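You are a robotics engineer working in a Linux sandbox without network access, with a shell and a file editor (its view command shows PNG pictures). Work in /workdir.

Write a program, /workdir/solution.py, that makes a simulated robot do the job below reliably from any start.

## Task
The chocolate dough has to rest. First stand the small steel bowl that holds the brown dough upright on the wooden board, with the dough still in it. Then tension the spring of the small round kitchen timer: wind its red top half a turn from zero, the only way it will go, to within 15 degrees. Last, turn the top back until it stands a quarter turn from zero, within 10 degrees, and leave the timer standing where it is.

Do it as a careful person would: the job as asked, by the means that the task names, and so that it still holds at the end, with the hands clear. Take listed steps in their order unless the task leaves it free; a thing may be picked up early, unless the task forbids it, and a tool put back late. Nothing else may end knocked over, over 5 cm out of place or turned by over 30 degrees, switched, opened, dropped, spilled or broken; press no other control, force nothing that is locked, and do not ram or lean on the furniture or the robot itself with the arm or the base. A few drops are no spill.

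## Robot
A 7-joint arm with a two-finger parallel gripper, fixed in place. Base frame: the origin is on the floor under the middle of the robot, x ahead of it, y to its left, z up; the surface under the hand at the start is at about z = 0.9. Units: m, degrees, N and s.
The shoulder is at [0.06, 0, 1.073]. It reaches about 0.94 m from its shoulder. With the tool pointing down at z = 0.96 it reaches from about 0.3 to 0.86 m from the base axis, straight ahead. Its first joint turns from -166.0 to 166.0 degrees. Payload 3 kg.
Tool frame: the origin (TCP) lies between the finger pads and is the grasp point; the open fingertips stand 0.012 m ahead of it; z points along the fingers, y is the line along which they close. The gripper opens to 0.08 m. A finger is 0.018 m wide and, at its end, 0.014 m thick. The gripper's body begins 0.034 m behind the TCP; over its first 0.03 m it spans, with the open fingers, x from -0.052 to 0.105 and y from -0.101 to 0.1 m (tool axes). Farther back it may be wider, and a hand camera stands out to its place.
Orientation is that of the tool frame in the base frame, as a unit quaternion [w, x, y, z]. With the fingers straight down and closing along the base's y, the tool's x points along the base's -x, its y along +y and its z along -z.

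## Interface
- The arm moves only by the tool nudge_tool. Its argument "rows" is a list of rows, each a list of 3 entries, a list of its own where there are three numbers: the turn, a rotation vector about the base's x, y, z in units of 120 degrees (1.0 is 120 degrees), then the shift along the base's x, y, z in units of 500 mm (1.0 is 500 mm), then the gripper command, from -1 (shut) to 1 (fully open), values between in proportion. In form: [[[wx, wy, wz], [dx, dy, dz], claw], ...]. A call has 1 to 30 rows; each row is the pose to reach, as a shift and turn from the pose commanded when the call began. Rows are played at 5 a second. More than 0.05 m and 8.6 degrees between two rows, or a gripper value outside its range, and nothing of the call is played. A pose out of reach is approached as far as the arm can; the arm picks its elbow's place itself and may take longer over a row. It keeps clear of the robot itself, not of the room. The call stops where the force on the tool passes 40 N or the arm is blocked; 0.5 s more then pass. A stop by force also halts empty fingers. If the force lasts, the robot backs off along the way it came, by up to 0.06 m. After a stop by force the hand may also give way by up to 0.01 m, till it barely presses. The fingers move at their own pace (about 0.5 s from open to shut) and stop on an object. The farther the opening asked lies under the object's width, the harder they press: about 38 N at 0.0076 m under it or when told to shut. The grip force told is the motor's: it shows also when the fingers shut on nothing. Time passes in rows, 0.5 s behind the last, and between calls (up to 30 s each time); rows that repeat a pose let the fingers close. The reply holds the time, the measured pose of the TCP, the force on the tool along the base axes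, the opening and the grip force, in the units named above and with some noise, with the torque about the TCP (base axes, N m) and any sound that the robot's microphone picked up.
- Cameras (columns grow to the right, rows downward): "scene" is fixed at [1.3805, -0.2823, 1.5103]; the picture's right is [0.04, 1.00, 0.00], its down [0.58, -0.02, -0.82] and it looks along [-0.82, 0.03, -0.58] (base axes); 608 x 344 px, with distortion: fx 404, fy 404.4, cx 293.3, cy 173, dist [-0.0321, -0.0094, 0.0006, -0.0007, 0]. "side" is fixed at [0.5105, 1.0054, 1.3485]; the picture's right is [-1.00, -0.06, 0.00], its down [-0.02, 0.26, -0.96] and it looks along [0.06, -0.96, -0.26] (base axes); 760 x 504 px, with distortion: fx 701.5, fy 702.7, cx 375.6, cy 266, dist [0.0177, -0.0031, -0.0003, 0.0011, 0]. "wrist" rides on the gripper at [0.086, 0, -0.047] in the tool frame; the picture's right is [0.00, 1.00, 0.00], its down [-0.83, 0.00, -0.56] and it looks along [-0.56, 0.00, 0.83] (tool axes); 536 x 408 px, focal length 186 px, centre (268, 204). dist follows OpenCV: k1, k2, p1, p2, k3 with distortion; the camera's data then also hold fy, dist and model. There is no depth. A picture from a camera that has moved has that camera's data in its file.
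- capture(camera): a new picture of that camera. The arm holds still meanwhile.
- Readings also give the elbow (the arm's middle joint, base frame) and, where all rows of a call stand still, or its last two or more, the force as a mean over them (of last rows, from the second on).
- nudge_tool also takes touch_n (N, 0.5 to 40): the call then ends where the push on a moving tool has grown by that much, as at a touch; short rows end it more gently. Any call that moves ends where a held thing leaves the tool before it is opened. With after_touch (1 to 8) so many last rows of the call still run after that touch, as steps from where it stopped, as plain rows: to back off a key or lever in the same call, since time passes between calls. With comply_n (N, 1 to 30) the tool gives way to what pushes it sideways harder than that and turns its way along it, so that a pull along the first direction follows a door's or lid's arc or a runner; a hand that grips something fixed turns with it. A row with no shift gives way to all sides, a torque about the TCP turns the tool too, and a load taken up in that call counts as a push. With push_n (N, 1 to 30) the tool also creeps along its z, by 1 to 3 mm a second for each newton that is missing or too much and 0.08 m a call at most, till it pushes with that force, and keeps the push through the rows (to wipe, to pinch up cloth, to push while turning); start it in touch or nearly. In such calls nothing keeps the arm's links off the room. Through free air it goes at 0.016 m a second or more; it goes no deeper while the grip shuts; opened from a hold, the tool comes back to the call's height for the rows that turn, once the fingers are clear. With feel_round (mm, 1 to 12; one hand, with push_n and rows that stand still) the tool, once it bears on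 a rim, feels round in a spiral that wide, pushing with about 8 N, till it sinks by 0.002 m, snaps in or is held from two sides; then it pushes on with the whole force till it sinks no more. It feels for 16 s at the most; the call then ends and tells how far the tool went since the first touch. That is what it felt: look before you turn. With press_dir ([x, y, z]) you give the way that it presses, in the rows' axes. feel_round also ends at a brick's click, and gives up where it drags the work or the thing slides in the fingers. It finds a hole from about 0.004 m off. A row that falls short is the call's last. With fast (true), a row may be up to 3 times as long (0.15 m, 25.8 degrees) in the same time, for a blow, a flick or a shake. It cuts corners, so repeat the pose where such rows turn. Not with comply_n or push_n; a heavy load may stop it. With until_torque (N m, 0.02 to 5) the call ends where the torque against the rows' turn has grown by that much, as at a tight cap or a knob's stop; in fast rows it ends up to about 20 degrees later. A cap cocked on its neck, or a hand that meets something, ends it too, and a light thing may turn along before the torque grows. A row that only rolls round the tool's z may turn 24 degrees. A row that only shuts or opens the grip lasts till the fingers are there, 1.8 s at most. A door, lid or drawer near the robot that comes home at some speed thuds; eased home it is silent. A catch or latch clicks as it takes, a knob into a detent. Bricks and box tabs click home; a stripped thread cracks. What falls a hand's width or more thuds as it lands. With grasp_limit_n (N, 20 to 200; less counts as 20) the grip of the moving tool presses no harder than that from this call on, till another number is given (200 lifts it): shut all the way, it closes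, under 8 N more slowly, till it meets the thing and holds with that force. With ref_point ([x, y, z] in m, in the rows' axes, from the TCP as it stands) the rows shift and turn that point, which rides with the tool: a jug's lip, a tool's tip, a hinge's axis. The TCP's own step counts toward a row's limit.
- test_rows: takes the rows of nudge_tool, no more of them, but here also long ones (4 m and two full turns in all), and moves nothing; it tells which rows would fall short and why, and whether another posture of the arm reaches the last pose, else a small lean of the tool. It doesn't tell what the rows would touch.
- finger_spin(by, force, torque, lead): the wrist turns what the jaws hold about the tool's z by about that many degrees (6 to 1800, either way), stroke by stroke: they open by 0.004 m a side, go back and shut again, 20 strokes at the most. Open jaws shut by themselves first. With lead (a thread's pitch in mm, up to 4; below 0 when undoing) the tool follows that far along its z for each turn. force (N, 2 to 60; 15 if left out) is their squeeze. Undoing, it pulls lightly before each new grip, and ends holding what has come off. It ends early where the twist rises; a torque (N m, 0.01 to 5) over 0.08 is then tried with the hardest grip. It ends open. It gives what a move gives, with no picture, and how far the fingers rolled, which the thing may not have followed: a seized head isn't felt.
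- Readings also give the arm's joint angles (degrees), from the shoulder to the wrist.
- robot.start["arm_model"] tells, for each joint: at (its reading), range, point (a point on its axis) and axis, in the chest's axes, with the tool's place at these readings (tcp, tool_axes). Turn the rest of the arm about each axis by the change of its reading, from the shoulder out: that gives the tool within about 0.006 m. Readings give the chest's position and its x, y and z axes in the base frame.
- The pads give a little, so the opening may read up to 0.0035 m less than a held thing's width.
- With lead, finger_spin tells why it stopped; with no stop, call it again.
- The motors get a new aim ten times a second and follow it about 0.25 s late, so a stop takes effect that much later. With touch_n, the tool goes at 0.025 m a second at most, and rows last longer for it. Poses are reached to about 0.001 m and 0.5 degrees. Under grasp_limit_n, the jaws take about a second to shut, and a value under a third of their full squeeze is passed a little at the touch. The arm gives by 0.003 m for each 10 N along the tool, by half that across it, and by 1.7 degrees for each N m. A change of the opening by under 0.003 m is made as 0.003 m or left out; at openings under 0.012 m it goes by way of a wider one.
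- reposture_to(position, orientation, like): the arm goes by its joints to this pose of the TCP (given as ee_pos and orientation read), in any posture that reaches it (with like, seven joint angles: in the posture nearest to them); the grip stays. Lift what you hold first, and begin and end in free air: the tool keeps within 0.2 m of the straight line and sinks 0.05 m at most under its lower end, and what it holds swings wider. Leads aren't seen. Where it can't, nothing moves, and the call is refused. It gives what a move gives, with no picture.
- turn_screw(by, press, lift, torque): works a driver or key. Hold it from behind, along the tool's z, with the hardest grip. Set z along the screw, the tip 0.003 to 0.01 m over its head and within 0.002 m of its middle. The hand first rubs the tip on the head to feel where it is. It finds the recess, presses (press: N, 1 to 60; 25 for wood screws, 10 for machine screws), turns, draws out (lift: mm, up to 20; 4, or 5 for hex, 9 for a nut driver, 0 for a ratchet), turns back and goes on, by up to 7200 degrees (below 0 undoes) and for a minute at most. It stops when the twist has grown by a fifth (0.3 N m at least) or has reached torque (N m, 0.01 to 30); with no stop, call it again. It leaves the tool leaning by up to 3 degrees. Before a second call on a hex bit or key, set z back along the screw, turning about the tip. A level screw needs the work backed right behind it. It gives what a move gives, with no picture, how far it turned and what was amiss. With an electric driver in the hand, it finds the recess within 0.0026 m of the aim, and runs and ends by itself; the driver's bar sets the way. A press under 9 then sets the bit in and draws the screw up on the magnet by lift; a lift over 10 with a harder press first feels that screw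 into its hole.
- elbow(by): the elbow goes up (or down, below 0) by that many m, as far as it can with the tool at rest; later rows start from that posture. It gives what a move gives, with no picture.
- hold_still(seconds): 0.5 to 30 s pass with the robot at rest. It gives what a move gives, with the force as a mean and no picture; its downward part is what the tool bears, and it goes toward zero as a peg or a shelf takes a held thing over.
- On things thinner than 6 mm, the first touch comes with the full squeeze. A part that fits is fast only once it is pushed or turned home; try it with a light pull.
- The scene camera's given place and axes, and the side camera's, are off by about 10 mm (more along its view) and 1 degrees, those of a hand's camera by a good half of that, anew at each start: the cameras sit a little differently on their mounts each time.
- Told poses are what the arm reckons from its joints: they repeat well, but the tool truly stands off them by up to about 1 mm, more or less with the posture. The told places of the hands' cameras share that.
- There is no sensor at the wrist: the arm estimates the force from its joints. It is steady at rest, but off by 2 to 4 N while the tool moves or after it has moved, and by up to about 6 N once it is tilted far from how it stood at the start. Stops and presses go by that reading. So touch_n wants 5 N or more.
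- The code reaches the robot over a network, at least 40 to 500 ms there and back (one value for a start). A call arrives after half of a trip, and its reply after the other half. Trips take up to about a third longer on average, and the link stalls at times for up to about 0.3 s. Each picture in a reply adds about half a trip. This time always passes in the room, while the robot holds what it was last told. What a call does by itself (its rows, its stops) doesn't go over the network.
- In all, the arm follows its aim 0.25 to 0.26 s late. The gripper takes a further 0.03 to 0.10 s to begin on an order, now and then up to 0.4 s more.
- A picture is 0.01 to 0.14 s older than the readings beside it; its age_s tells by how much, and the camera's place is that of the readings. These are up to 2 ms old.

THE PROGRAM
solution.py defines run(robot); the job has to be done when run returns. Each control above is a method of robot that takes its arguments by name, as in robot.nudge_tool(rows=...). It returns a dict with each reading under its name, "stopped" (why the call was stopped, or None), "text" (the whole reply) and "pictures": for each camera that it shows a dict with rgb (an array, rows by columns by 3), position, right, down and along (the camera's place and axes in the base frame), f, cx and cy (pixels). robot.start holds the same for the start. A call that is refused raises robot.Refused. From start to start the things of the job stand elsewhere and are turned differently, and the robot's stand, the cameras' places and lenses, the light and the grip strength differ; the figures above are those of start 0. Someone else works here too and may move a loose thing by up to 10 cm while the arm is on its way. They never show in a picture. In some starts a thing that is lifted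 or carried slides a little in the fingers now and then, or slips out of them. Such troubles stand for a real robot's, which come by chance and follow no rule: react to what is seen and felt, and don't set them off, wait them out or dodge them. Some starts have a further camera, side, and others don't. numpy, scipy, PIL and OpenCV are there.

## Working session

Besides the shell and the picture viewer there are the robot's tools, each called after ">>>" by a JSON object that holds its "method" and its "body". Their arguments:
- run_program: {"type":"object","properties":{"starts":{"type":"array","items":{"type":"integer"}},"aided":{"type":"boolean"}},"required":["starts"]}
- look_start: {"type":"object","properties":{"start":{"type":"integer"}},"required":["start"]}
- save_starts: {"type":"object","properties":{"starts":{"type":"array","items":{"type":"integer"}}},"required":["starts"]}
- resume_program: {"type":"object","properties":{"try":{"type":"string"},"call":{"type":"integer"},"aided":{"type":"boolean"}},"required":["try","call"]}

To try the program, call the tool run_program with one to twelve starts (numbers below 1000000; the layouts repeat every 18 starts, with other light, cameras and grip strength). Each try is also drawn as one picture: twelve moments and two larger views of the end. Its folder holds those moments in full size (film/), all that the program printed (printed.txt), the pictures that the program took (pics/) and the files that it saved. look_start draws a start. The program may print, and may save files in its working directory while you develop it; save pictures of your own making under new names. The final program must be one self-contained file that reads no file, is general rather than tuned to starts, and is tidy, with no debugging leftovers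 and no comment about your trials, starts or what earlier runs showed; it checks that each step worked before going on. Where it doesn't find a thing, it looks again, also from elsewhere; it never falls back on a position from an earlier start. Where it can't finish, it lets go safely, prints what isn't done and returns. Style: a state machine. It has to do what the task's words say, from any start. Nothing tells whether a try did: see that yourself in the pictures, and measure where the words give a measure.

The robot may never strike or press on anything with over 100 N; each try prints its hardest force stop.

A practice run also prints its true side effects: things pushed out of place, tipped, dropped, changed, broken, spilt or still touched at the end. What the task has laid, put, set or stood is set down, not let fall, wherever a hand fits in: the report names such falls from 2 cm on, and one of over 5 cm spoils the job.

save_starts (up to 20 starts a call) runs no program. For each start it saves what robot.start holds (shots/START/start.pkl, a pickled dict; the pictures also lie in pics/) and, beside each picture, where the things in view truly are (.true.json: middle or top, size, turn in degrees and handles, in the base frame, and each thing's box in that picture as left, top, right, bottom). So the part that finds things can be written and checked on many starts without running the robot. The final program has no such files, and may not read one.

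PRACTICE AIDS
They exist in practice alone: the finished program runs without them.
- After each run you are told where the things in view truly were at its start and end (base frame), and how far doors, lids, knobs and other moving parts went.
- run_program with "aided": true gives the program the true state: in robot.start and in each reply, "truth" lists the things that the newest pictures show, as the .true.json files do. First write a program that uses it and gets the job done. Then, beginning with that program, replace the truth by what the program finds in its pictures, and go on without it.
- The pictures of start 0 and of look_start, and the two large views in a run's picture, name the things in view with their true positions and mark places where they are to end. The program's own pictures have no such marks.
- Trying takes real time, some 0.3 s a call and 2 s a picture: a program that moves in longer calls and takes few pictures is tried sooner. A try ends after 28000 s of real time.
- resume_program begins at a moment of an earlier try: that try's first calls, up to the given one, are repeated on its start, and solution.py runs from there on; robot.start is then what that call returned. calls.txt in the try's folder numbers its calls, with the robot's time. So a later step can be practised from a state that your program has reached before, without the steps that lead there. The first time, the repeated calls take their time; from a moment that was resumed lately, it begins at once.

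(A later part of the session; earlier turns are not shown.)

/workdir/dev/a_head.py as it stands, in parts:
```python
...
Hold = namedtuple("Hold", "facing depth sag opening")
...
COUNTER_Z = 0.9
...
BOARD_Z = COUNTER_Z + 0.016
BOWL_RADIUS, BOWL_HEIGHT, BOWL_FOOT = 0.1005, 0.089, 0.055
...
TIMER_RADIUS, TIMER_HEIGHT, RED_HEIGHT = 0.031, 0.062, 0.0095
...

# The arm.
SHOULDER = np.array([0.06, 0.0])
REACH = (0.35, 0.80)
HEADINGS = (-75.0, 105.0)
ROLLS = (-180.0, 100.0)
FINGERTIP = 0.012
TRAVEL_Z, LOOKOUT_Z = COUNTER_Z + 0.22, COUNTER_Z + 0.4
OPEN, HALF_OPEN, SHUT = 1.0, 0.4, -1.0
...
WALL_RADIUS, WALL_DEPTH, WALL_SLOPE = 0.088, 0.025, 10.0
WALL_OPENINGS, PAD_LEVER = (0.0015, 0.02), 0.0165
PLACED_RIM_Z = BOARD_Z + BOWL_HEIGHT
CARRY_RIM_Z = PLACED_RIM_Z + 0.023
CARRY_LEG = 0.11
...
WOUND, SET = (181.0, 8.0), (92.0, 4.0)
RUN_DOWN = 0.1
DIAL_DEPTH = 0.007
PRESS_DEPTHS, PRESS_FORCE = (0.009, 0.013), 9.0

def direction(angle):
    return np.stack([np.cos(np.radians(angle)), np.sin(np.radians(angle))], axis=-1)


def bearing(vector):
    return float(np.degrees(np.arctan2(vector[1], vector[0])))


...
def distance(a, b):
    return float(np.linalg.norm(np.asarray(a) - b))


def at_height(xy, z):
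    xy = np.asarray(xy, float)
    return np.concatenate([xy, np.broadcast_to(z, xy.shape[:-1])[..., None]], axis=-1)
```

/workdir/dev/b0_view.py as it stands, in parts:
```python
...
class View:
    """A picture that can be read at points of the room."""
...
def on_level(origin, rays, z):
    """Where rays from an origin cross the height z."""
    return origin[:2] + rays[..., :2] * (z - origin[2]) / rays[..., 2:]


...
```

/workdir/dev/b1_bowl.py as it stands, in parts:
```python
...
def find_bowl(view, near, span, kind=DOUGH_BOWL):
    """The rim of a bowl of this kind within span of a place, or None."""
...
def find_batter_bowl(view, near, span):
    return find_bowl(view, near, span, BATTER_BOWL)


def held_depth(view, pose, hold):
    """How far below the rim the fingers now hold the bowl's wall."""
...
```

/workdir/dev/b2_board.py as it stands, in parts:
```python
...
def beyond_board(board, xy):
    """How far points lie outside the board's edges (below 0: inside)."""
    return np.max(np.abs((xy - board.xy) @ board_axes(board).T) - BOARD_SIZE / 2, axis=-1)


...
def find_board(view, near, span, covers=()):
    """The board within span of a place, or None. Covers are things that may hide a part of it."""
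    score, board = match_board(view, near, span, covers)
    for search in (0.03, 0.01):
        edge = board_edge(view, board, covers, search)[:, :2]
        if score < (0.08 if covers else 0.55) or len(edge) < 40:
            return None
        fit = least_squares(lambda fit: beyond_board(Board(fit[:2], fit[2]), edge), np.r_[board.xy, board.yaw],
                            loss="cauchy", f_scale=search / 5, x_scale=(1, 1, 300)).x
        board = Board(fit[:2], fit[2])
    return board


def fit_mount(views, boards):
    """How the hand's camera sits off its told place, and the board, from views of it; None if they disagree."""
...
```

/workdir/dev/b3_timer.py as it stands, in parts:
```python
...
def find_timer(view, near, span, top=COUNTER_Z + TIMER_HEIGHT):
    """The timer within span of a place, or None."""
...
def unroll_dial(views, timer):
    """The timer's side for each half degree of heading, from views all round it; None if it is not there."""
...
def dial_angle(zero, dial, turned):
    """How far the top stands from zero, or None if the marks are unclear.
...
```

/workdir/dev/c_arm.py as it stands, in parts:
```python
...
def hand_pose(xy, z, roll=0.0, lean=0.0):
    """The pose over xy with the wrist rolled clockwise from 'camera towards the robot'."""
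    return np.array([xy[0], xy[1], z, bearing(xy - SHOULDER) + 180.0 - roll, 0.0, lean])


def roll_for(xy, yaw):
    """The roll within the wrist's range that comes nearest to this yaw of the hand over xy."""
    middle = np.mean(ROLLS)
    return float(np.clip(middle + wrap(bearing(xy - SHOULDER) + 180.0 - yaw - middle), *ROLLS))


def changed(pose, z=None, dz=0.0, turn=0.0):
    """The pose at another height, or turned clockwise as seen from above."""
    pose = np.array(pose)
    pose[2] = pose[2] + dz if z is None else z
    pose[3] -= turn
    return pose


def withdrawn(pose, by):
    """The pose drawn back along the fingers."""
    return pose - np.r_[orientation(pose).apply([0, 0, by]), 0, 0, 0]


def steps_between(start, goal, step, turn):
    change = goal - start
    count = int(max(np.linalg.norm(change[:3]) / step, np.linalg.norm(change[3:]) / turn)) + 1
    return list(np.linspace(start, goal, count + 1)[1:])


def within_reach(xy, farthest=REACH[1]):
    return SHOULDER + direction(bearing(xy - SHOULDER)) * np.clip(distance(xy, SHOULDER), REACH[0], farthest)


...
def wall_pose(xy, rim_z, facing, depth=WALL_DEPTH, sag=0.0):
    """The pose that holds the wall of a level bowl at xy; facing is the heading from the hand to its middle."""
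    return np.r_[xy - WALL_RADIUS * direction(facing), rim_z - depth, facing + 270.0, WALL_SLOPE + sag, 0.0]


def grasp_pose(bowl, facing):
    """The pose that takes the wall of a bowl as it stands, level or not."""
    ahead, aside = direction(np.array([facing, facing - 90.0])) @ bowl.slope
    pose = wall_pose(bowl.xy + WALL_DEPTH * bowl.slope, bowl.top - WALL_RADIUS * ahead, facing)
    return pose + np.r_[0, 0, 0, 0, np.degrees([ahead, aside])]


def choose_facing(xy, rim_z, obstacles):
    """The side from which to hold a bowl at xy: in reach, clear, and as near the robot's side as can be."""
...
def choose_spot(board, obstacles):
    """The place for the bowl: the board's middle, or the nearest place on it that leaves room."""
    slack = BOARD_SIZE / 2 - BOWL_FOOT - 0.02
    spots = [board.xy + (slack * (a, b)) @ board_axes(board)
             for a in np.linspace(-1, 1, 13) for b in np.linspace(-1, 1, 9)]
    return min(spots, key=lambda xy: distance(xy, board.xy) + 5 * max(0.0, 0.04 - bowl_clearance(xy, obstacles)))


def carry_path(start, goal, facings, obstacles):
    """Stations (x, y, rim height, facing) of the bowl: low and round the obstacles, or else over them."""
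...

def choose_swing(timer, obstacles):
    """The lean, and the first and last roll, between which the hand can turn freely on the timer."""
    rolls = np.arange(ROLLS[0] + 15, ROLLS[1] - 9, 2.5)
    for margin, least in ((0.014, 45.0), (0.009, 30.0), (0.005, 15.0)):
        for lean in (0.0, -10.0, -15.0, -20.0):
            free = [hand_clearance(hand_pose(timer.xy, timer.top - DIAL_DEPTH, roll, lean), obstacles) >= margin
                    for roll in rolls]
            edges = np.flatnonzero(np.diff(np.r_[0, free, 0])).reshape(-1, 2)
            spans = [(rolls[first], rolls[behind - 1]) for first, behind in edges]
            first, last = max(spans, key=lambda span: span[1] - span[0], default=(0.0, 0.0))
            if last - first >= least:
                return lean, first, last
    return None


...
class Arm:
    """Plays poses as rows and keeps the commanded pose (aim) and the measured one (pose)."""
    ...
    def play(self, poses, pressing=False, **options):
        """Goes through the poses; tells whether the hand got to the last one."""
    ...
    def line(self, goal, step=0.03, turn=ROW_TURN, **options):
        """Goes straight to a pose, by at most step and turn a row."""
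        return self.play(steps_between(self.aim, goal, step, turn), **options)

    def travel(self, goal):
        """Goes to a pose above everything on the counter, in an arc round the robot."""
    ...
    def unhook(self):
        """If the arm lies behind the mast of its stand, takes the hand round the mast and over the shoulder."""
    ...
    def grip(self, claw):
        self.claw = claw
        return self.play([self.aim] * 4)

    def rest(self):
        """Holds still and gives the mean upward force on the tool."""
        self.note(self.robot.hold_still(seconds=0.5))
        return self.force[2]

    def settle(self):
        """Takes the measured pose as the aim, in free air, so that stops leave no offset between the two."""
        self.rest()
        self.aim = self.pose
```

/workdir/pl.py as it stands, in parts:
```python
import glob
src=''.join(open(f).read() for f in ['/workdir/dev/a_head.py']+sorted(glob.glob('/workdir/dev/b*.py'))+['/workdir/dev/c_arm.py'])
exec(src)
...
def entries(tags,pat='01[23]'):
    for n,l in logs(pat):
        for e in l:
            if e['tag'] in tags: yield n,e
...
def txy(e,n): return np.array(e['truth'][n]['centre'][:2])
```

```bash
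cd /workdir && python3 - <<'E'
import re
p='dev/b2_board.py'; s=open(p).read()
s=s.replace("0.08 if covers else 0.55","0.08 if covers else 0.62"); open(p,'w').write(s)
p='dev/a_head.py'; s=open(p).read()
s=s.replace("""# The arm.
""","""SHOVED = 0.15

# The arm.
""").replace("""5.0)

SHOVED""","""5.0)
SHOVED""")
s=s.replace("""DIAL_DEPTH = 0.007
""","""DIAL_DEPTH, DIAL_OPENINGS = 0.007, (0.056, 0.066)
""")
open(p,'w').write(s)
E
cat > dev/d_job.py <<'E'


# ---------------------------------------------------------------- the job

def refound(thing, finder, view, beyond=0.0, **options):
    """The thing where the view shows it, if that is more than beyond from its known place; else as known."""
    seen = thing and finder(view, thing.xy, SHOVED, **options)
    return seen if seen and distance(seen.xy, thing.xy) > beyond else thing


def known(*things):
    return [thing for thing in things if thing]


class Job:
    """The state machine. A state does one step, checks it, and gives the next state (None at the end)."""

    def __init__(self, robot):
        self.robot = robot
        self.arm = Arm(robot)
        self.visits = Counter()
        self.mounts = defaultdict(lambda: np.zeros(6))
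        self.looks = self.ways_to_look()
        self.next_looks = defaultdict(lambda: cycle(self.looks))
        self.board = self.bowl = self.batter = self.timer = None
        self.hold = self.swing = self.zero = None
        self.placed = False
        self.goals = [WOUND, SET]
        self.last_angle = (0.0, 0.0)

    def run(self):
        state = self.seek_board
        while state:
            self.visits[state] += 1
            if self.visits[state] > (40 if state in (self.carry, self.stroke) else 10):
                return
            state = state()

    # Looking.

    def view(self, camera="wrist"):
        return View(self.robot.capture(camera=camera)["pictures"][camera], self.mounts[camera])

    def ways_to_look(self):
        """Each camera with the hand where it is, then the hand's camera from lookouts over the counter."""
        pictures = self.robot.start["pictures"]
        scene = View(pictures["scene"])
        middle = bearing(on_level(scene.position, scene.axes[2], COUNTER_Z) - SHOULDER)
        headings = np.clip(middle + np.array([0, -35, -70, 35, 70]), *HEADINGS)
        return ([(camera, None) for camera in sorted(pictures)]
                + [("wrist", hand_pose(SHOULDER + 0.5 * direction(heading), LOOKOUT_Z)) for heading in headings])

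    def search(self, finder, span):
        """Looks in every way till the finder finds its thing; a new search goes on with the next way."""
        for camera, lookout in islice(self.next_looks[finder], len(self.looks)):
            if lookout is not None:
                self.arm.travel(lookout)
            thing = finder(self.view(camera), SHOULDER, span)
            if thing:
                return thing
        return None

    # States: finding the things.

    def seek_board(self):
        self.arm.unhook()
        self.board = self.search(find_board, REACH[1])
        return self.calibrate if self.board else self.seek_board

    def calibrate(self):
        """Views the board from three sides to learn how the cameras sit."""
        views, boards = [], []
        for z, roll in ((TRAVEL_Z + 0.02, 90.0), (TRAVEL_Z + 0.02, -90.0), (LOOKOUT_Z, 0.0)):
            self.arm.travel(hand_pose(within_reach(self.board.xy, 0.6), z, roll))
            views.append(self.view())
            self.board = find_board(views[-1], self.board.xy, SHOVED)
            if not self.board:
                return self.seek_board
            boards.append(self.board)
        fit = fit_mount(views, boards)
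        if fit:
            self.mounts["wrist"], self.board = fit
        elif self.visits[self.calibrate] < 3:
            return self.calibrate
        scene = self.view("scene")
        shift = self.board.xy - refound(self.board, find_board, scene).xy
        self.mounts["scene"][:3] += scene.axes @ at_height(shift, 0.0)
        return self.seek_obstacles

    def seek_obstacles(self):
        """Finds what stands in the bowl's way."""
        view = self.view()
        self.batter = find_batter_bowl(view, SHOULDER, 1.0) or self.search(find_batter_bowl, 1.0)
        self.timer = find_timer(view, SHOULDER, REACH[1]) or self.search(find_timer, REACH[1])
        return self.seek_bowl

    def seek_bowl(self):
        self.placed = False
        self.bowl = self.search(find_bowl, 1.0)
        return self.view_bowl if self.bowl else self.seek_bowl

    # States: the bowl.

    def view_bowl(self):
        """Looks down on the bowl and judges whether it stands upright on the board, with its dough."""
        xy = within_reach(self.bowl.xy, 0.68)
        self.arm.travel(hand_pose(xy, COUNTER_Z + np.interp(distance(xy, SHOULDER), (0.55, 0.68), (0.38, 0.3))))
        view = self.view()
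        self.bowl = find_bowl(view, self.bowl.xy, SHOVED + 0.05)
        if not self.bowl:
            return self.seek_bowl
        self.batter = refound(self.batter, find_batter_bowl, view)
        if beyond_board(self.board, self.bowl.xy) < 0.1:
            self.board = refound(self.board, find_board, view, covers=[self.bowl])
        self.placed = beyond_board(self.board, self.bowl.xy) < -BOWL_FOOT - 0.005 and np.hypot(*self.bowl.slope) < 0.1
        if self.placed:
            return self.view_timer if self.goals else None
        self.goals = self.goals or [SET]
        return self.approach

    def approach(self):
        """Brings the fingers over the bowl's wall and makes sure that the bowl is still there."""
        facing = choose_facing(self.bowl.xy, self.bowl.top, known(self.batter, self.timer))
        self.arm.claw = HALF_OPEN
        if not self.arm.line(withdrawn(grasp_pose(self.bowl, facing), 0.08)):
            return self.view_bowl
        bowl = find_bowl(self.view(), self.bowl.xy, SHOVED)
        if not bowl:
            return self.view_bowl
        moved, self.bowl = distance(bowl.xy, self.bowl.xy), bowl
        self.facing = facing
        return self.approach if moved > 0.012 else self.grasp

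    def grasp(self):
        there = self.arm.line(grasp_pose(self.bowl, self.facing), step=0.012, touch_n=10)
        if not there or refound(self.bowl, find_bowl, self.view(), beyond=0.015) is not self.bowl:
            return self.let_go
        self.arm.grip(SHUT)
        self.hold = Hold(self.facing, WALL_DEPTH, 0.0, self.arm.opening)
        return self.lift if self.holding() else self.let_go

    def holding(self):
        """Tells whether the bowl's wall is between the fingers, and notes how far the bowl sags."""
        pried = max(0.0, self.arm.opening - self.hold.opening)
        self.hold = self.hold._replace(sag=np.degrees(pried / PAD_LEVER))
        return WALL_OPENINGS[0] < self.arm.opening < WALL_OPENINGS[1]

    def level_pose(self, rim_z):
        return wall_pose(self.bowl.xy, rim_z, *self.hold[:3])

    def lift(self):
        """Lifts the bowl just clear of the board's height and tips the hand till the bowl hangs level."""
        for _ in range(6):
            sag = self.hold.sag
            self.arm.line(self.level_pose(CARRY_RIM_Z), step=0.005, turn=3)
            if not self.holding():
                return self.let_go
            if abs(self.hold.sag - sag) < 1.5:
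                break
        return self.carry

    def carry(self):
        """Checks the hold and the way ahead, and carries the bowl one leg of the way."""
        self.hold = self.hold._replace(depth=held_depth(self.view(), self.arm.pose, self.hold))
        scene = self.view("scene")
        self.board = refound(self.board, find_board, scene, beyond=0.025, covers=[self.bowl._replace(top=CARRY_RIM_Z)])
        self.timer = refound(self.timer, find_timer, scene, beyond=0.03)
        self.batter = refound(self.batter, find_batter_bowl, scene, beyond=0.03)
        obstacles = known(self.batter, self.timer)
        spot = choose_spot(self.board, obstacles)
        if distance(self.bowl.xy, spot) < 0.015:
            return self.set_down
        facings = self.hold.facing, choose_facing(spot, PLACED_RIM_Z, obstacles)
        leg = first_leg(carry_path(self.bowl.xy, spot, facings, obstacles))
        poses = [wall_pose(station[:2], *station[2:], self.hold.depth, self.hold.sag) for station in leg]
        self.arm.play(steps_between(self.arm.aim, poses[0], 0.008, 3) + poses[1:])
        facing = self.arm.aim[3] - 270.0
        self.bowl = self.bowl._replace(xy=self.arm.aim[:2] + WALL_RADIUS * direction(facing))
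        self.hold = self.hold._replace(facing=facing)
        return self.carry if self.holding() else self.let_go

    def lower_bowl(self, rim_z):
        """Lets the bowl down, straightening the hand as the surface takes the weight; tells if it met one."""
        poses = [self.level_pose(rim_z + 0.006),
                 wall_pose(self.bowl.xy, rim_z, self.hold.facing, self.hold.depth),
                 wall_pose(self.bowl.xy, rim_z - 0.03, self.hold.facing, self.hold.depth)]
        return not (self.arm.line(poses[0], step=0.005, turn=3, touch_n=10) and self.arm.play(
            steps_between(poses[0], poses[1], 0.002, 2) + steps_between(poses[1], poses[2], 0.002, 2), touch_n=10))

    def set_down(self):
        self.lower_bowl(PLACED_RIM_Z)
        early = self.arm.pose[2] + self.hold.depth > PLACED_RIM_Z + 0.012
        return self.lift if self.holding() and early else self.let_go

    def let_go(self):
        if self.arm.opening > WALL_OPENINGS[0]:
            self.arm.grip(HALF_OPEN)
        self.hold = None
        self.arm.line(withdrawn(np.r_[self.arm.aim[:4], WALL_SLOPE, 0.0], 0.08), step=0.015)
        self.arm.settle()
        return self.view_bowl

    # States: the timer.

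    def angle(self):
        """How far the top stands from zero now, reckoned on from the last reading or stroke."""
        angle, time = self.last_angle
        return max(0.0, angle - RUN_DOWN * (self.arm.time - time))

    def seek_timer(self):
        self.timer = self.search(find_timer, REACH[1])
        return self.view_timer if self.timer else self.seek_timer

    def view_timer(self):
        """Looks down on the timer and its neighbours, and plans how the hand can turn among them."""
        if not self.timer:
            return self.seek_timer
        xy = self.timer.xy
        yaw = bearing(xy - (self.batter or self.bowl).xy)
        self.arm.travel(hand_pose(xy, TRAVEL_Z, roll_for(xy, yaw)))
        view = self.view()
        floor = BOARD_Z if beyond_board(self.board, xy) < 0 else COUNTER_Z
        self.timer = find_timer(view, xy, SHOVED, floor + TIMER_HEIGHT)
        if not self.timer or distance(self.timer.xy, xy) > 0.03:
            return self.view_timer
        self.batter = refound(self.batter, find_batter_bowl, view)
        self.swing = choose_swing(self.timer, known(self.batter, self.bowl))
        return self.read_dial if self.swing else self.view_bowl

    def go_over_timer(self, roll, lean, claw):
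        """Takes the hand, with the fingers as they are, above the bowls' rims, and sets the fingers there."""
        z = self.timer.top + 0.075
        return (self.arm.line(changed(self.arm.aim, z=z)) and self.arm.line(hand_pose(self.timer.xy, z, roll, lean))
                and self.arm.grip(claw))

    def read_dial(self):
        """Views the timer's side from all round. The first reading is zero; later ones are compared with it."""
        rolls = np.linspace(*ROLLS, 5)
        if roll_for(self.timer.xy, self.arm.aim[3]) > rolls.mean():
            rolls = rolls[::-1]
        poses = [hand_pose(self.timer.xy, self.timer.top + FINGERTIP + 0.011, roll) for roll in rolls]
        if not (self.go_over_timer(rolls[0], 0.0, SHUT) and self.arm.line(poses[0], step=0.015, touch_n=10)):
            return self.view_timer
        began, views = self.arm.time, [self.view()]
        for pose in poses[1:]:
            self.arm.line(pose)
            views.append(self.view())
        dial = unroll_dial(views, self.timer)
        if not dial:
            return self.view_timer
        self.timer = self.timer._replace(xy=dial.xy)
        self.zero = self.zero or dial
        angle = dial_angle(self.zero, dial, self.angle())
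        if angle is not None:
            self.last_angle = angle, (began + self.arm.time) / 2
        goal, tolerance = self.goals[0]
        if abs(self.angle() - goal) <= tolerance:
            self.goals.pop(0)
        return self.lower_hand if self.goals else self.view_bowl

    def next_stroke(self):
        """The roll at which the next stroke begins, and how far it turns."""
        _, first, last = self.swing
        left = self.goals[0][0] + 1.5 - self.angle()
        turn = left / (abs(left) // (last - first) + 1)
        return (first + last - turn) / 2, turn

    def dial_pose(self, roll):
        return hand_pose(self.timer.xy, self.timer.top - DIAL_DEPTH, roll, self.swing[0])

    def lower_hand(self):
        """Lowers the open fingers round the red top."""
        roll, _ = self.next_stroke()
        there = self.go_over_timer(roll, self.swing[0], OPEN) and find_timer(
            self.view(), self.timer.xy, 0.008, self.timer.top)
        return self.stroke if there and self.arm.line(self.dial_pose(roll), step=0.01, touch_n=10) else self.view_timer

    def stroke(self):
        """Grips the top, presses the timer on the counter so that its base stays put, turns, and lets go."""
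        roll, turn = self.next_stroke()
        start = self.dial_pose(roll)
        if not (self.arm.line(start) and find_timer(self.view(), self.timer.xy, 0.008, self.timer.top)):
            return self.view_timer
        unloaded = self.arm.rest()
        self.arm.grip(SHUT)
        ready = DIAL_OPENINGS[0] < self.arm.opening < DIAL_OPENINGS[1] and any(
            self.arm.line(changed(start, dz=-depth), step=0.004, pressing=True)
            and self.arm.rest() - unloaded > PRESS_FORCE for depth in PRESS_DEPTHS)
        if ready:
            yaw = self.arm.pose[3]
            ready = self.arm.line(changed(self.arm.aim, turn=turn), turn=6, pressing=True)
            self.last_angle = self.angle() + yaw - self.arm.pose[3], self.arm.time
        self.arm.line(changed(self.arm.aim, z=start[2]), step=0.004)
        self.arm.grip(OPEN)
        if not ready:
            return self.view_timer
        return self.stroke if abs(self.goals[0][0] - self.angle()) > 5 else self.read_dial

    # The end.

    def withdraw(self):
        """Sets down or lets go of whatever is in the hand, and takes the hand clear."""
        if self.hold:
            self.lower_bowl(PLACED_RIM_Z)
            self.let_go()
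        elif self.arm.claw == SHUT and self.arm.opening > WALL_OPENINGS[0]:
            self.arm.grip(OPEN)
        if self.arm.aim[2] < TRAVEL_Z:
            self.arm.line(changed(self.arm.aim, z=TRAVEL_Z))

    def undone(self):
        steps = {"the dough bowl does not stand on the board": not self.placed,
                 "the timer is not wound half a turn": WOUND in self.goals,
                 "the timer is not turned back to a quarter turn": SET in self.goals}
        return [words for words, open_step in steps.items() if open_step]


def run(robot):
    job = Job(robot)
    for part in (job.run, job.withdraw):
        try:
            part()
        except robot.Refused as refusal:
            print("The robot refused a call:", refusal)
    if job.undone():
        print("Not done:", "; ".join(job.undone()))
    else:
        print(f"Done: the bowl stands on the board and the timer at {job.angle():.0f} degrees.")
E
python3 - <<'E'
p='/workdir/dev/c_arm.py'; s=open(p).read()
s=s.replace('''def choose_swing(''','''def first_leg(stations):
    """The first of the equal legs of a path, a station a row, beginning and ending gently."""
    length = np.linalg.norm(np.diff(stations[:, :2], axis=0), axis=1).sum()
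    share = 1 / (length // CARRY_LEG + 1)
    rows = int(share * max(length / 0.014, np.ptp(stations[:, 3]) / 3)) + 4
    parts = share * (1 - np.cos(np.linspace(0, np.pi, rows))) / 2
    return np.transpose([np.interp(parts, np.linspace(0, 1, len(stations)), column) for column in stations.T])


def choose_swing(''')
open(p,'w').write(s)
E
cat > dev/z_dev.py <<'E'


# ================= development only
import pickle, time as _time
_Job = Job
class Job(_Job):
    def __init__(self, robot):
        self.T = {t['name']: t for t in robot.start.get('truth', [])}
        self.log = []
        self.tag = 'start'
        super().__init__(robot)
    def view(self, camera="wrist"):
        r = self.robot.capture(camera=camera)
        for t in r.get('truth', []): self.T[t['name']] = t
        self.log.append(dict(tag=self.tag + ('' if camera == 'wrist' else '_' + camera), pic=r['pictures'][camera], truth=dict(self.T), pose=self.arm.pose,
                             mount=np.array(self.mounts[camera]), hold=self.hold and tuple(self.hold)))
        return View(r["pictures"][camera], self.mounts[camera])
    def err(self, thing, name):
        if not thing or name not in self.T: return '-'
        return '%.0f' % (1000 * distance(thing.xy, self.T[name]['centre'][:2]))
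    def run(self):
        state = self.seek_board
        out = []
        try:
            while state:
                self.visits[state] += 1
                if self.visits[state] > (40 if state in (self.carry, self.stroke) else 10):
                    return
                self.tag = n = state.__name__
                state = state()
                B = self.T.get('small steel bowl', {}); D = self.T.get('dial', {})
                info = ''
                if n in ('seek_board', 'calibrate'): info = 'W' + self.err(self.board, 'wooden pastry board')
                if n == 'seek_obstacles': info = 'M' + self.err(self.batter, 'medium steel bowl') + ' T' + self.err(self.timer, 'dial')
                if n in ('seek_bowl', 'view_bowl', 'approach'):
                    info = 'B' + self.err(self.bowl, 'small steel bowl')
                    if self.bowl and B: info += ' z%.0f s%.2f' % (1000 * (self.bowl.top - B['foot_top_z'][1]), np.hypot(*self.bowl.slope))
                    if self.placed: info += ' W' + self.err(self.board, 'wooden pastry board')
                if n in ('lift', 'carry') and self.hold: info = 'd%.0f s%.0f' % (1000 * self.hold.depth, self.hold.sag) + (' t%.0f' % B['tilt'] if B else '')
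                if n == 'set_down' and self.hold: info = 'z%.0f' % (1000 * (self.arm.pose[2] + self.hold.depth - PLACED_RIM_Z))
                if n == 'view_timer': info = 'T' + self.err(self.timer, 'dial') + ' M' + self.err(self.batter, 'medium steel bowl') + ' %s' % (self.swing and [int(v) for v in self.swing],)
                if n in ('read_dial', 'stroke'): info = '%.0f' % self.angle() + (('/%s' % D.get('now')) if D and n == 'read_dial' else '')
                out.append(n + ('(%s)' % info if info else ''))
        finally:
            print(' '.join(out), 't=%.0f' % self.arm.time)
            pickle.dump(self.log, open('log.pkl', 'wb'))
E
cat > mk.sh <<'E'
#!/bin/bash
cd /workdir
cat dev/a_head.py dev/b0_view.py dev/b1_bowl.py dev/b2_board.py dev/b3_timer.py dev/c_arm.py dev/d_job.py "$@" > solution.py
python3 -c "import ast;ast.parse(open('solution.py').read())" && wc -l solution.py
E
chmod +x mk.sh; ./mk.sh dev/z_dev.py
cat > t14.py <<'E'
from pl import *
mounts=pickle.load(open('/tmp/mounts.pkl','rb'))
from collections import defaultdict
R=defaultdict(list)
for n,e in entries(['above','stroke','at','pre']):
    v=View(e['pic'],np.array(mounts[n]))
    if e['tag'] in('at','pre'):
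        b=find_bowl(v,txy(e,B),.15); R[e['tag']].append(b and (round(1000*distance(b.xy,txy(e,B))),round(1000*(b.top-e['truth'][B]['foot_top_z'][1]))))
    else:
        t=find_timer(v,txy(e,'dial'),.015); R[e['tag']].append(t and round(1000*distance(t.xy,txy(e,'dial')),1))
for k in R: print(k,R[k])
E
python3 t14.py
```

```text
975 solution.py
pre [(2, 2), (2, 2), (1, 1), (3, 1), (1, 0), (3, 4), (3, 1), (7, 2), (1, 3), (3, 1), (3, 0), (2, 1), (8, 0), (3, 2), (2, 2), (1, 1)]
at [None, None, None, None, None, None, None, None, None, None, None, None, None, None, None, None]
above [2.1, 1.9, 1.0, 0.6, 1.3, 1.7, 2.7, 2.7, 1.4, 0.4, 3.1, 2.1, 3.6, 4.7, 8.1, 8.8, 0.8, 3.0, 2.1, 1.5, 2.9, 4.2, 2.6, 3.2, 9.4, 9.6, 1.3, 0.7, 2.3, 1.8, 2.0, 2.0]
stroke [2.1, 2.5, 2.1, 2.1, 1.4, 1.3, 1.0, 0.8, 0.9, 0.7, 0.3, 0.5, 2.5, 2.3, 2.6, 2.5, 2.3, 1.7, 1.9, 1.7, 5.1, 3.9, 4.2, 3.8, 4.5, 4.9, 4.6, 8.5, 9.4, 1.5, 3.6, 2.9, 1.6, 1.7, 3.6, 2.4, 2.6, 1.7, 2.4, 2.6, 9.2, 9.5, 1.5, 0.6, 2.5, 2.0, 2.4, 2.6, 2.2, 1.6, 2.0, 1.2, 1.8, 1.5]
```

```bash
cd /workdir && python3 - <<'E'
p='dev/d_job.py'; s=open(p).read()
s=s.replace('''        there = self.arm.line(grasp_pose(self.bowl, self.facing), step=0.012, touch_n=10)
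        if not there or refound(self.bowl, find_bowl, self.view(), beyond=0.015) is not self.bowl:
            return self.let_go
''','''        if not self.arm.line(grasp_pose(self.bowl, self.facing), step=0.012, touch_n=10):
            return self.let_go
''')
s=s.replace("self.timer.xy, 0.008, self.timer.top","self.timer.xy, 0.012, self.timer.top")
s=s.replace("self.hold = self.swing = self.zero = None","self.facing = self.hold = self.swing = self.zero = None")
open(p,'w').write(s)
E
./mk.sh dev/z_dev.py
```

```text
974 solution.py
```

>>> {"method": "run_program", "body": {"starts": [0,10,3], "aided": true}}

```text
start 0: the program ran to its end; ended at 185 s after 115 calls; force stops 0; side effects: none; picture: runs/020_start0/film.png
truly, at the start (base frame, m): small steel bowl middle [0.918, -0.161, 0.959], turned -90.0 degrees; wooden pastry board middle [0.487, -0.092, 0.908], turned 80.0 degrees; dial middle [0.381, -0.5, 0.948], turned to 0.0 degrees (shut 0.0, open 355.0); medium steel bowl middle [0.721, -0.382, 0.952], turned -90.0 degrees; kitchen timer middle [0.381, -0.5, 0.917], turned -91.0 degrees; vanilla batter middle [0.723, -0.386, 0.916]; teaspoon middle [0.625, 0.17, 0.907], turned -96.0 degrees
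truly, at the end (base frame, m): small steel bowl middle [0.488, -0.094, 0.961], turned -93.0 degrees; wooden pastry board middle [0.487, -0.092, 0.908], turned 80.0 degrees; dial middle [0.381, -0.501, 0.948], turned to 90.1 degrees (shut 0.0, open 355.0); chocolate dough middle [0.483, -0.09, 0.942]
truly, parts that move: dial turns from 0 (shut) to 355 (open) degrees: 0 at the start, 0 to 181.1 on the way, 90.1 at the end; hob plus key slides from 0 (shut) to 2 (open) mm: -0 at the start, -0 to -0 on the way, -0 at the end; hob minus key slides from 0 (shut) to 2 (open) mm: -0 at the start, -0 to -0 on the way, -0 at the end; right ring key slides from 0 (shut) to 2 (open) mm: -0 at the start, -0 to -0 on the way, -0 at the end; middle ring key slides from 0 (shut) to 2 (open) mm: -0 at the start, -0 to -0 on the way, -0 at the end; front left ring key slides from 0 (shut) to 2 (open) mm: -0 at the start, -0 to -0 on the way, -0 at the end; right cupboard door turns from 0 (shut) to 108 (open) degrees: 0 at the start, 0 to 0 on the way, 0 at the end
seek_board(W20) calibrate(W0) seek_obstacles(M4 T6) seek_bowl(B10 z6 s0.02) view_bowl(B3 z2 s0.02) approach(B2 z1 s0.01) grasp lift(d25 s0 t0) carry(d24 s0 t1) carry(d25 s0 t1) carry(d25 s0 t1) carry(d24 s0 t1) carry(d24 s0 t1) set_down(z1) let_go view_bowl(B1 z2 s0.02 W1) view_timer(T0 M4 [0, -165, 90]) read_dial(0/0.0) lower_hand stroke(182) read_dial(179/178.9) lower_hand stroke(92) read_dial(91/90.8) view_bowl(B1 z3 s0.02 W1) t=185
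Done: the bowl stands on the board and the timer at 90 degrees.

start 10: the program ran to its end; ended at 258 s after 157 calls; force stops 0; side effects: none; picture: runs/020_start10/film.png
truly, at the start (base frame, m): small steel bowl middle [0.061, 0.868, 0.959], turned 0.0 degrees; wooden pastry board middle [-0.008, 0.493, 0.908], turned 10.0 degrees; dial middle [0.237, 0.493, 0.948], turned to 0.0 degrees (shut 0.0, open 355.0); teaspoon middle [-0.27, 0.575, 0.907], turned -6.0 degrees; wooden spoon middle [-0.32, 0.64, 0.908], turned 4.0 degrees; hob minus key middle [-0.235, 0.764, 0.903], slid to -0.0 (shut 0.0, open 0.002); right ring key middle [-0.295, 0.764, 0.903], slid to -0.0 (shut 0.0, open 0.002); hob plus key middle [-0.195, 0.764, 0.903], slid to -0.0 (shut 0.0, open 0.002); middle ring key middle [-0.335, 0.764, 0.903], slid to -0.0 (shut 0.0, open 0.002); front left ring key middle [-0.375, 0.764, 0.903], slid to -0.0 (shut 0.0, open 0.002); back left ring key middle [-0.415, 0.764, 0.903], slid to -0.0 (shut 0.0, open 0.002); hob power key middle [-0.475, 0.764, 0.903], slid to -0.0 (shut 0.0, open 0.002); top left drawer unit drawer middle [-0.48, 0.527, 0.779], slid to 0.0 (shut 0.0, open 0.475)
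truly, at the end (base frame, m): small steel bowl middle [-0.007, 0.495, 0.961], turned 7.0 degrees; wooden pastry board middle [-0.008, 0.493, 0.908], turned 10.0 degrees; dial middle [0.235, 0.493, 0.948], turned to 89.6 degrees (shut 0.0, open 355.0); chocolate dough middle [-0.012, 0.489, 0.942]; kitchen timer middle [0.235, 0.493, 0.917], turned 67.0 degrees
truly, parts that move: dial turns from 0 (shut) to 355 (open) degrees: 0 at the start, 0 to 181.4 on the way, 89.6 at the end; hob minus key slides from 0 (shut) to 2 (open) mm: -0 at the start, -0 to -0 on the way, -0 at the end; right ring key slides from 0 (shut) to 2 (open) mm: -0 at the start, -0 to -0 on the way, -0 at the end; hob plus key slides from 0 (shut) to 2 (open) mm: -0 at the start, -0 to -0 on the way, -0 at the end; middle ring key slides from 0 (shut) to 2 (open) mm: -0 at the start, -0 to -0 on the way, -0 at the end; front left ring key slides from 0 (shut) to 2 (open) mm: -0 at the start, -0 to -0 on the way, -0 at the end; back left ring key slides from 0 (shut) to 2 (open) mm: -0 at the start, -0 to -0 on the way, -0 at the end; hob power key slides from 0 (shut) to 2 (open) mm: -0 at the start, -0 to -0 on the way, -0 at the end
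seek_board(W14) calibrate(W2) seek_obstacles(M10 T7) seek_bowl(B4 z13 s0.00) view_bowl(B7 z3 s0.00) approach(B2 z2 s0.01) grasp lift(d25 s1 t0) carry(d25 s1 t1) carry(d25 s1 t0) carry(d25 s1 t0) carry(d25 s1 t0) carry(d23 s1 t1) set_down(z0) let_go view_bowl(B1 z3 s0.01 W2) view_timer(T2 M8 [-15, -32, 27]) read_dial(0/0.0) lower_hand stroke(45) stroke(90) stroke(135) stroke(181) read_dial(178/178.2) lower_hand stroke(134) stroke(92) read_dial(91/90.5) view_bowl(B1 z3 s0.02 W2) t=258
Done: the bowl stands on the board and the timer at 91 degrees.

start 3: the program ran to its end; ended at 225 s after 145 calls; force stops 0; side effects: none; picture: runs/020_start3/film.png
truly, at the start (base frame, m): small steel bowl middle [0.692, 0.536, 0.959], turned -45.0 degrees; wooden pastry board middle [0.268, 0.286, 0.908], turned 40.0 degrees; dial middle [0.604, 0.058, 0.948], turned to 0.0 degrees (shut 0.0, open 355.0); teaspoon middle [0.251, 0.562, 0.907], turned -51.0 degrees; wooden spoon middle [0.261, 0.644, 0.908], turned -41.0 degrees; hob plus key middle [0.437, 0.643, 0.903], slid to -0.0 (shut 0.0, open 0.002); hob minus key middle [0.409, 0.671, 0.903], slid to -0.0 (shut 0.0, open 0.002); right ring key middle [0.367, 0.714, 0.903], slid to -0.0 (shut 0.0, open 0.002); middle ring key middle [0.338, 0.742, 0.903], slid to -0.0 (shut 0.0, open 0.002)
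truly, at the end (base frame, m): small steel bowl middle [0.266, 0.285, 0.961], turned 48.0 degrees; wooden pastry board middle [0.268, 0.286, 0.908], turned 40.0 degrees; dial middle [0.603, 0.057, 0.948], turned to 89.7 degrees (shut 0.0, open 355.0); chocolate dough middle [0.266, 0.278, 0.942]
truly, parts that move: dial turns from 0 (shut) to 355 (open) degrees: 0 at the start, 0 to 181.4 on the way, 89.7 at the end; hob plus key slides from 0 (shut) to 2 (open) mm: -0 at the start, -0 to -0 on the way, -0 at the end; hob minus key slides from 0 (shut) to 2 (open) mm: -0 at the start, -0 to -0 on the way, -0 at the end; right ring key slides from 0 (shut) to 2 (open) mm: -0 at the start, -0 to -0 on the way, -0 at the end; middle ring key slides from 0 (shut) to 2 (open) mm: -0 at the start, -0 to -0 on the way, -0 at the end
seek_board(W31) calibrate(W1) seek_obstacles(M- T14) seek_bowl(B11 z13 s0.01) view_bowl(B5 z3 s0.00) approach(B5 z3 s0.01) grasp lift(d25 s6 t0) carry(d23 s6 t1) carry(d22 s7 t1) carry(d22 s7 t1) carry(d22 s8 t1) carry(d23 s8 t1) carry(d22 s8 t1) set_down(z2) let_go view_bowl(B2 z4 s0.02 W1) view_timer(T1 M9 [0, -90, -15]) read_dial(0/0.0) lower_hand stroke(60) stroke(120) stroke(181) read_dial(180/179.1) lower_hand stroke(135) stroke(92) read_dial(92/90.4) view_bowl(B2 z4 s0.02 W2) t=224
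Done: the bowl stands on the board and the timer at 92 degrees.
```

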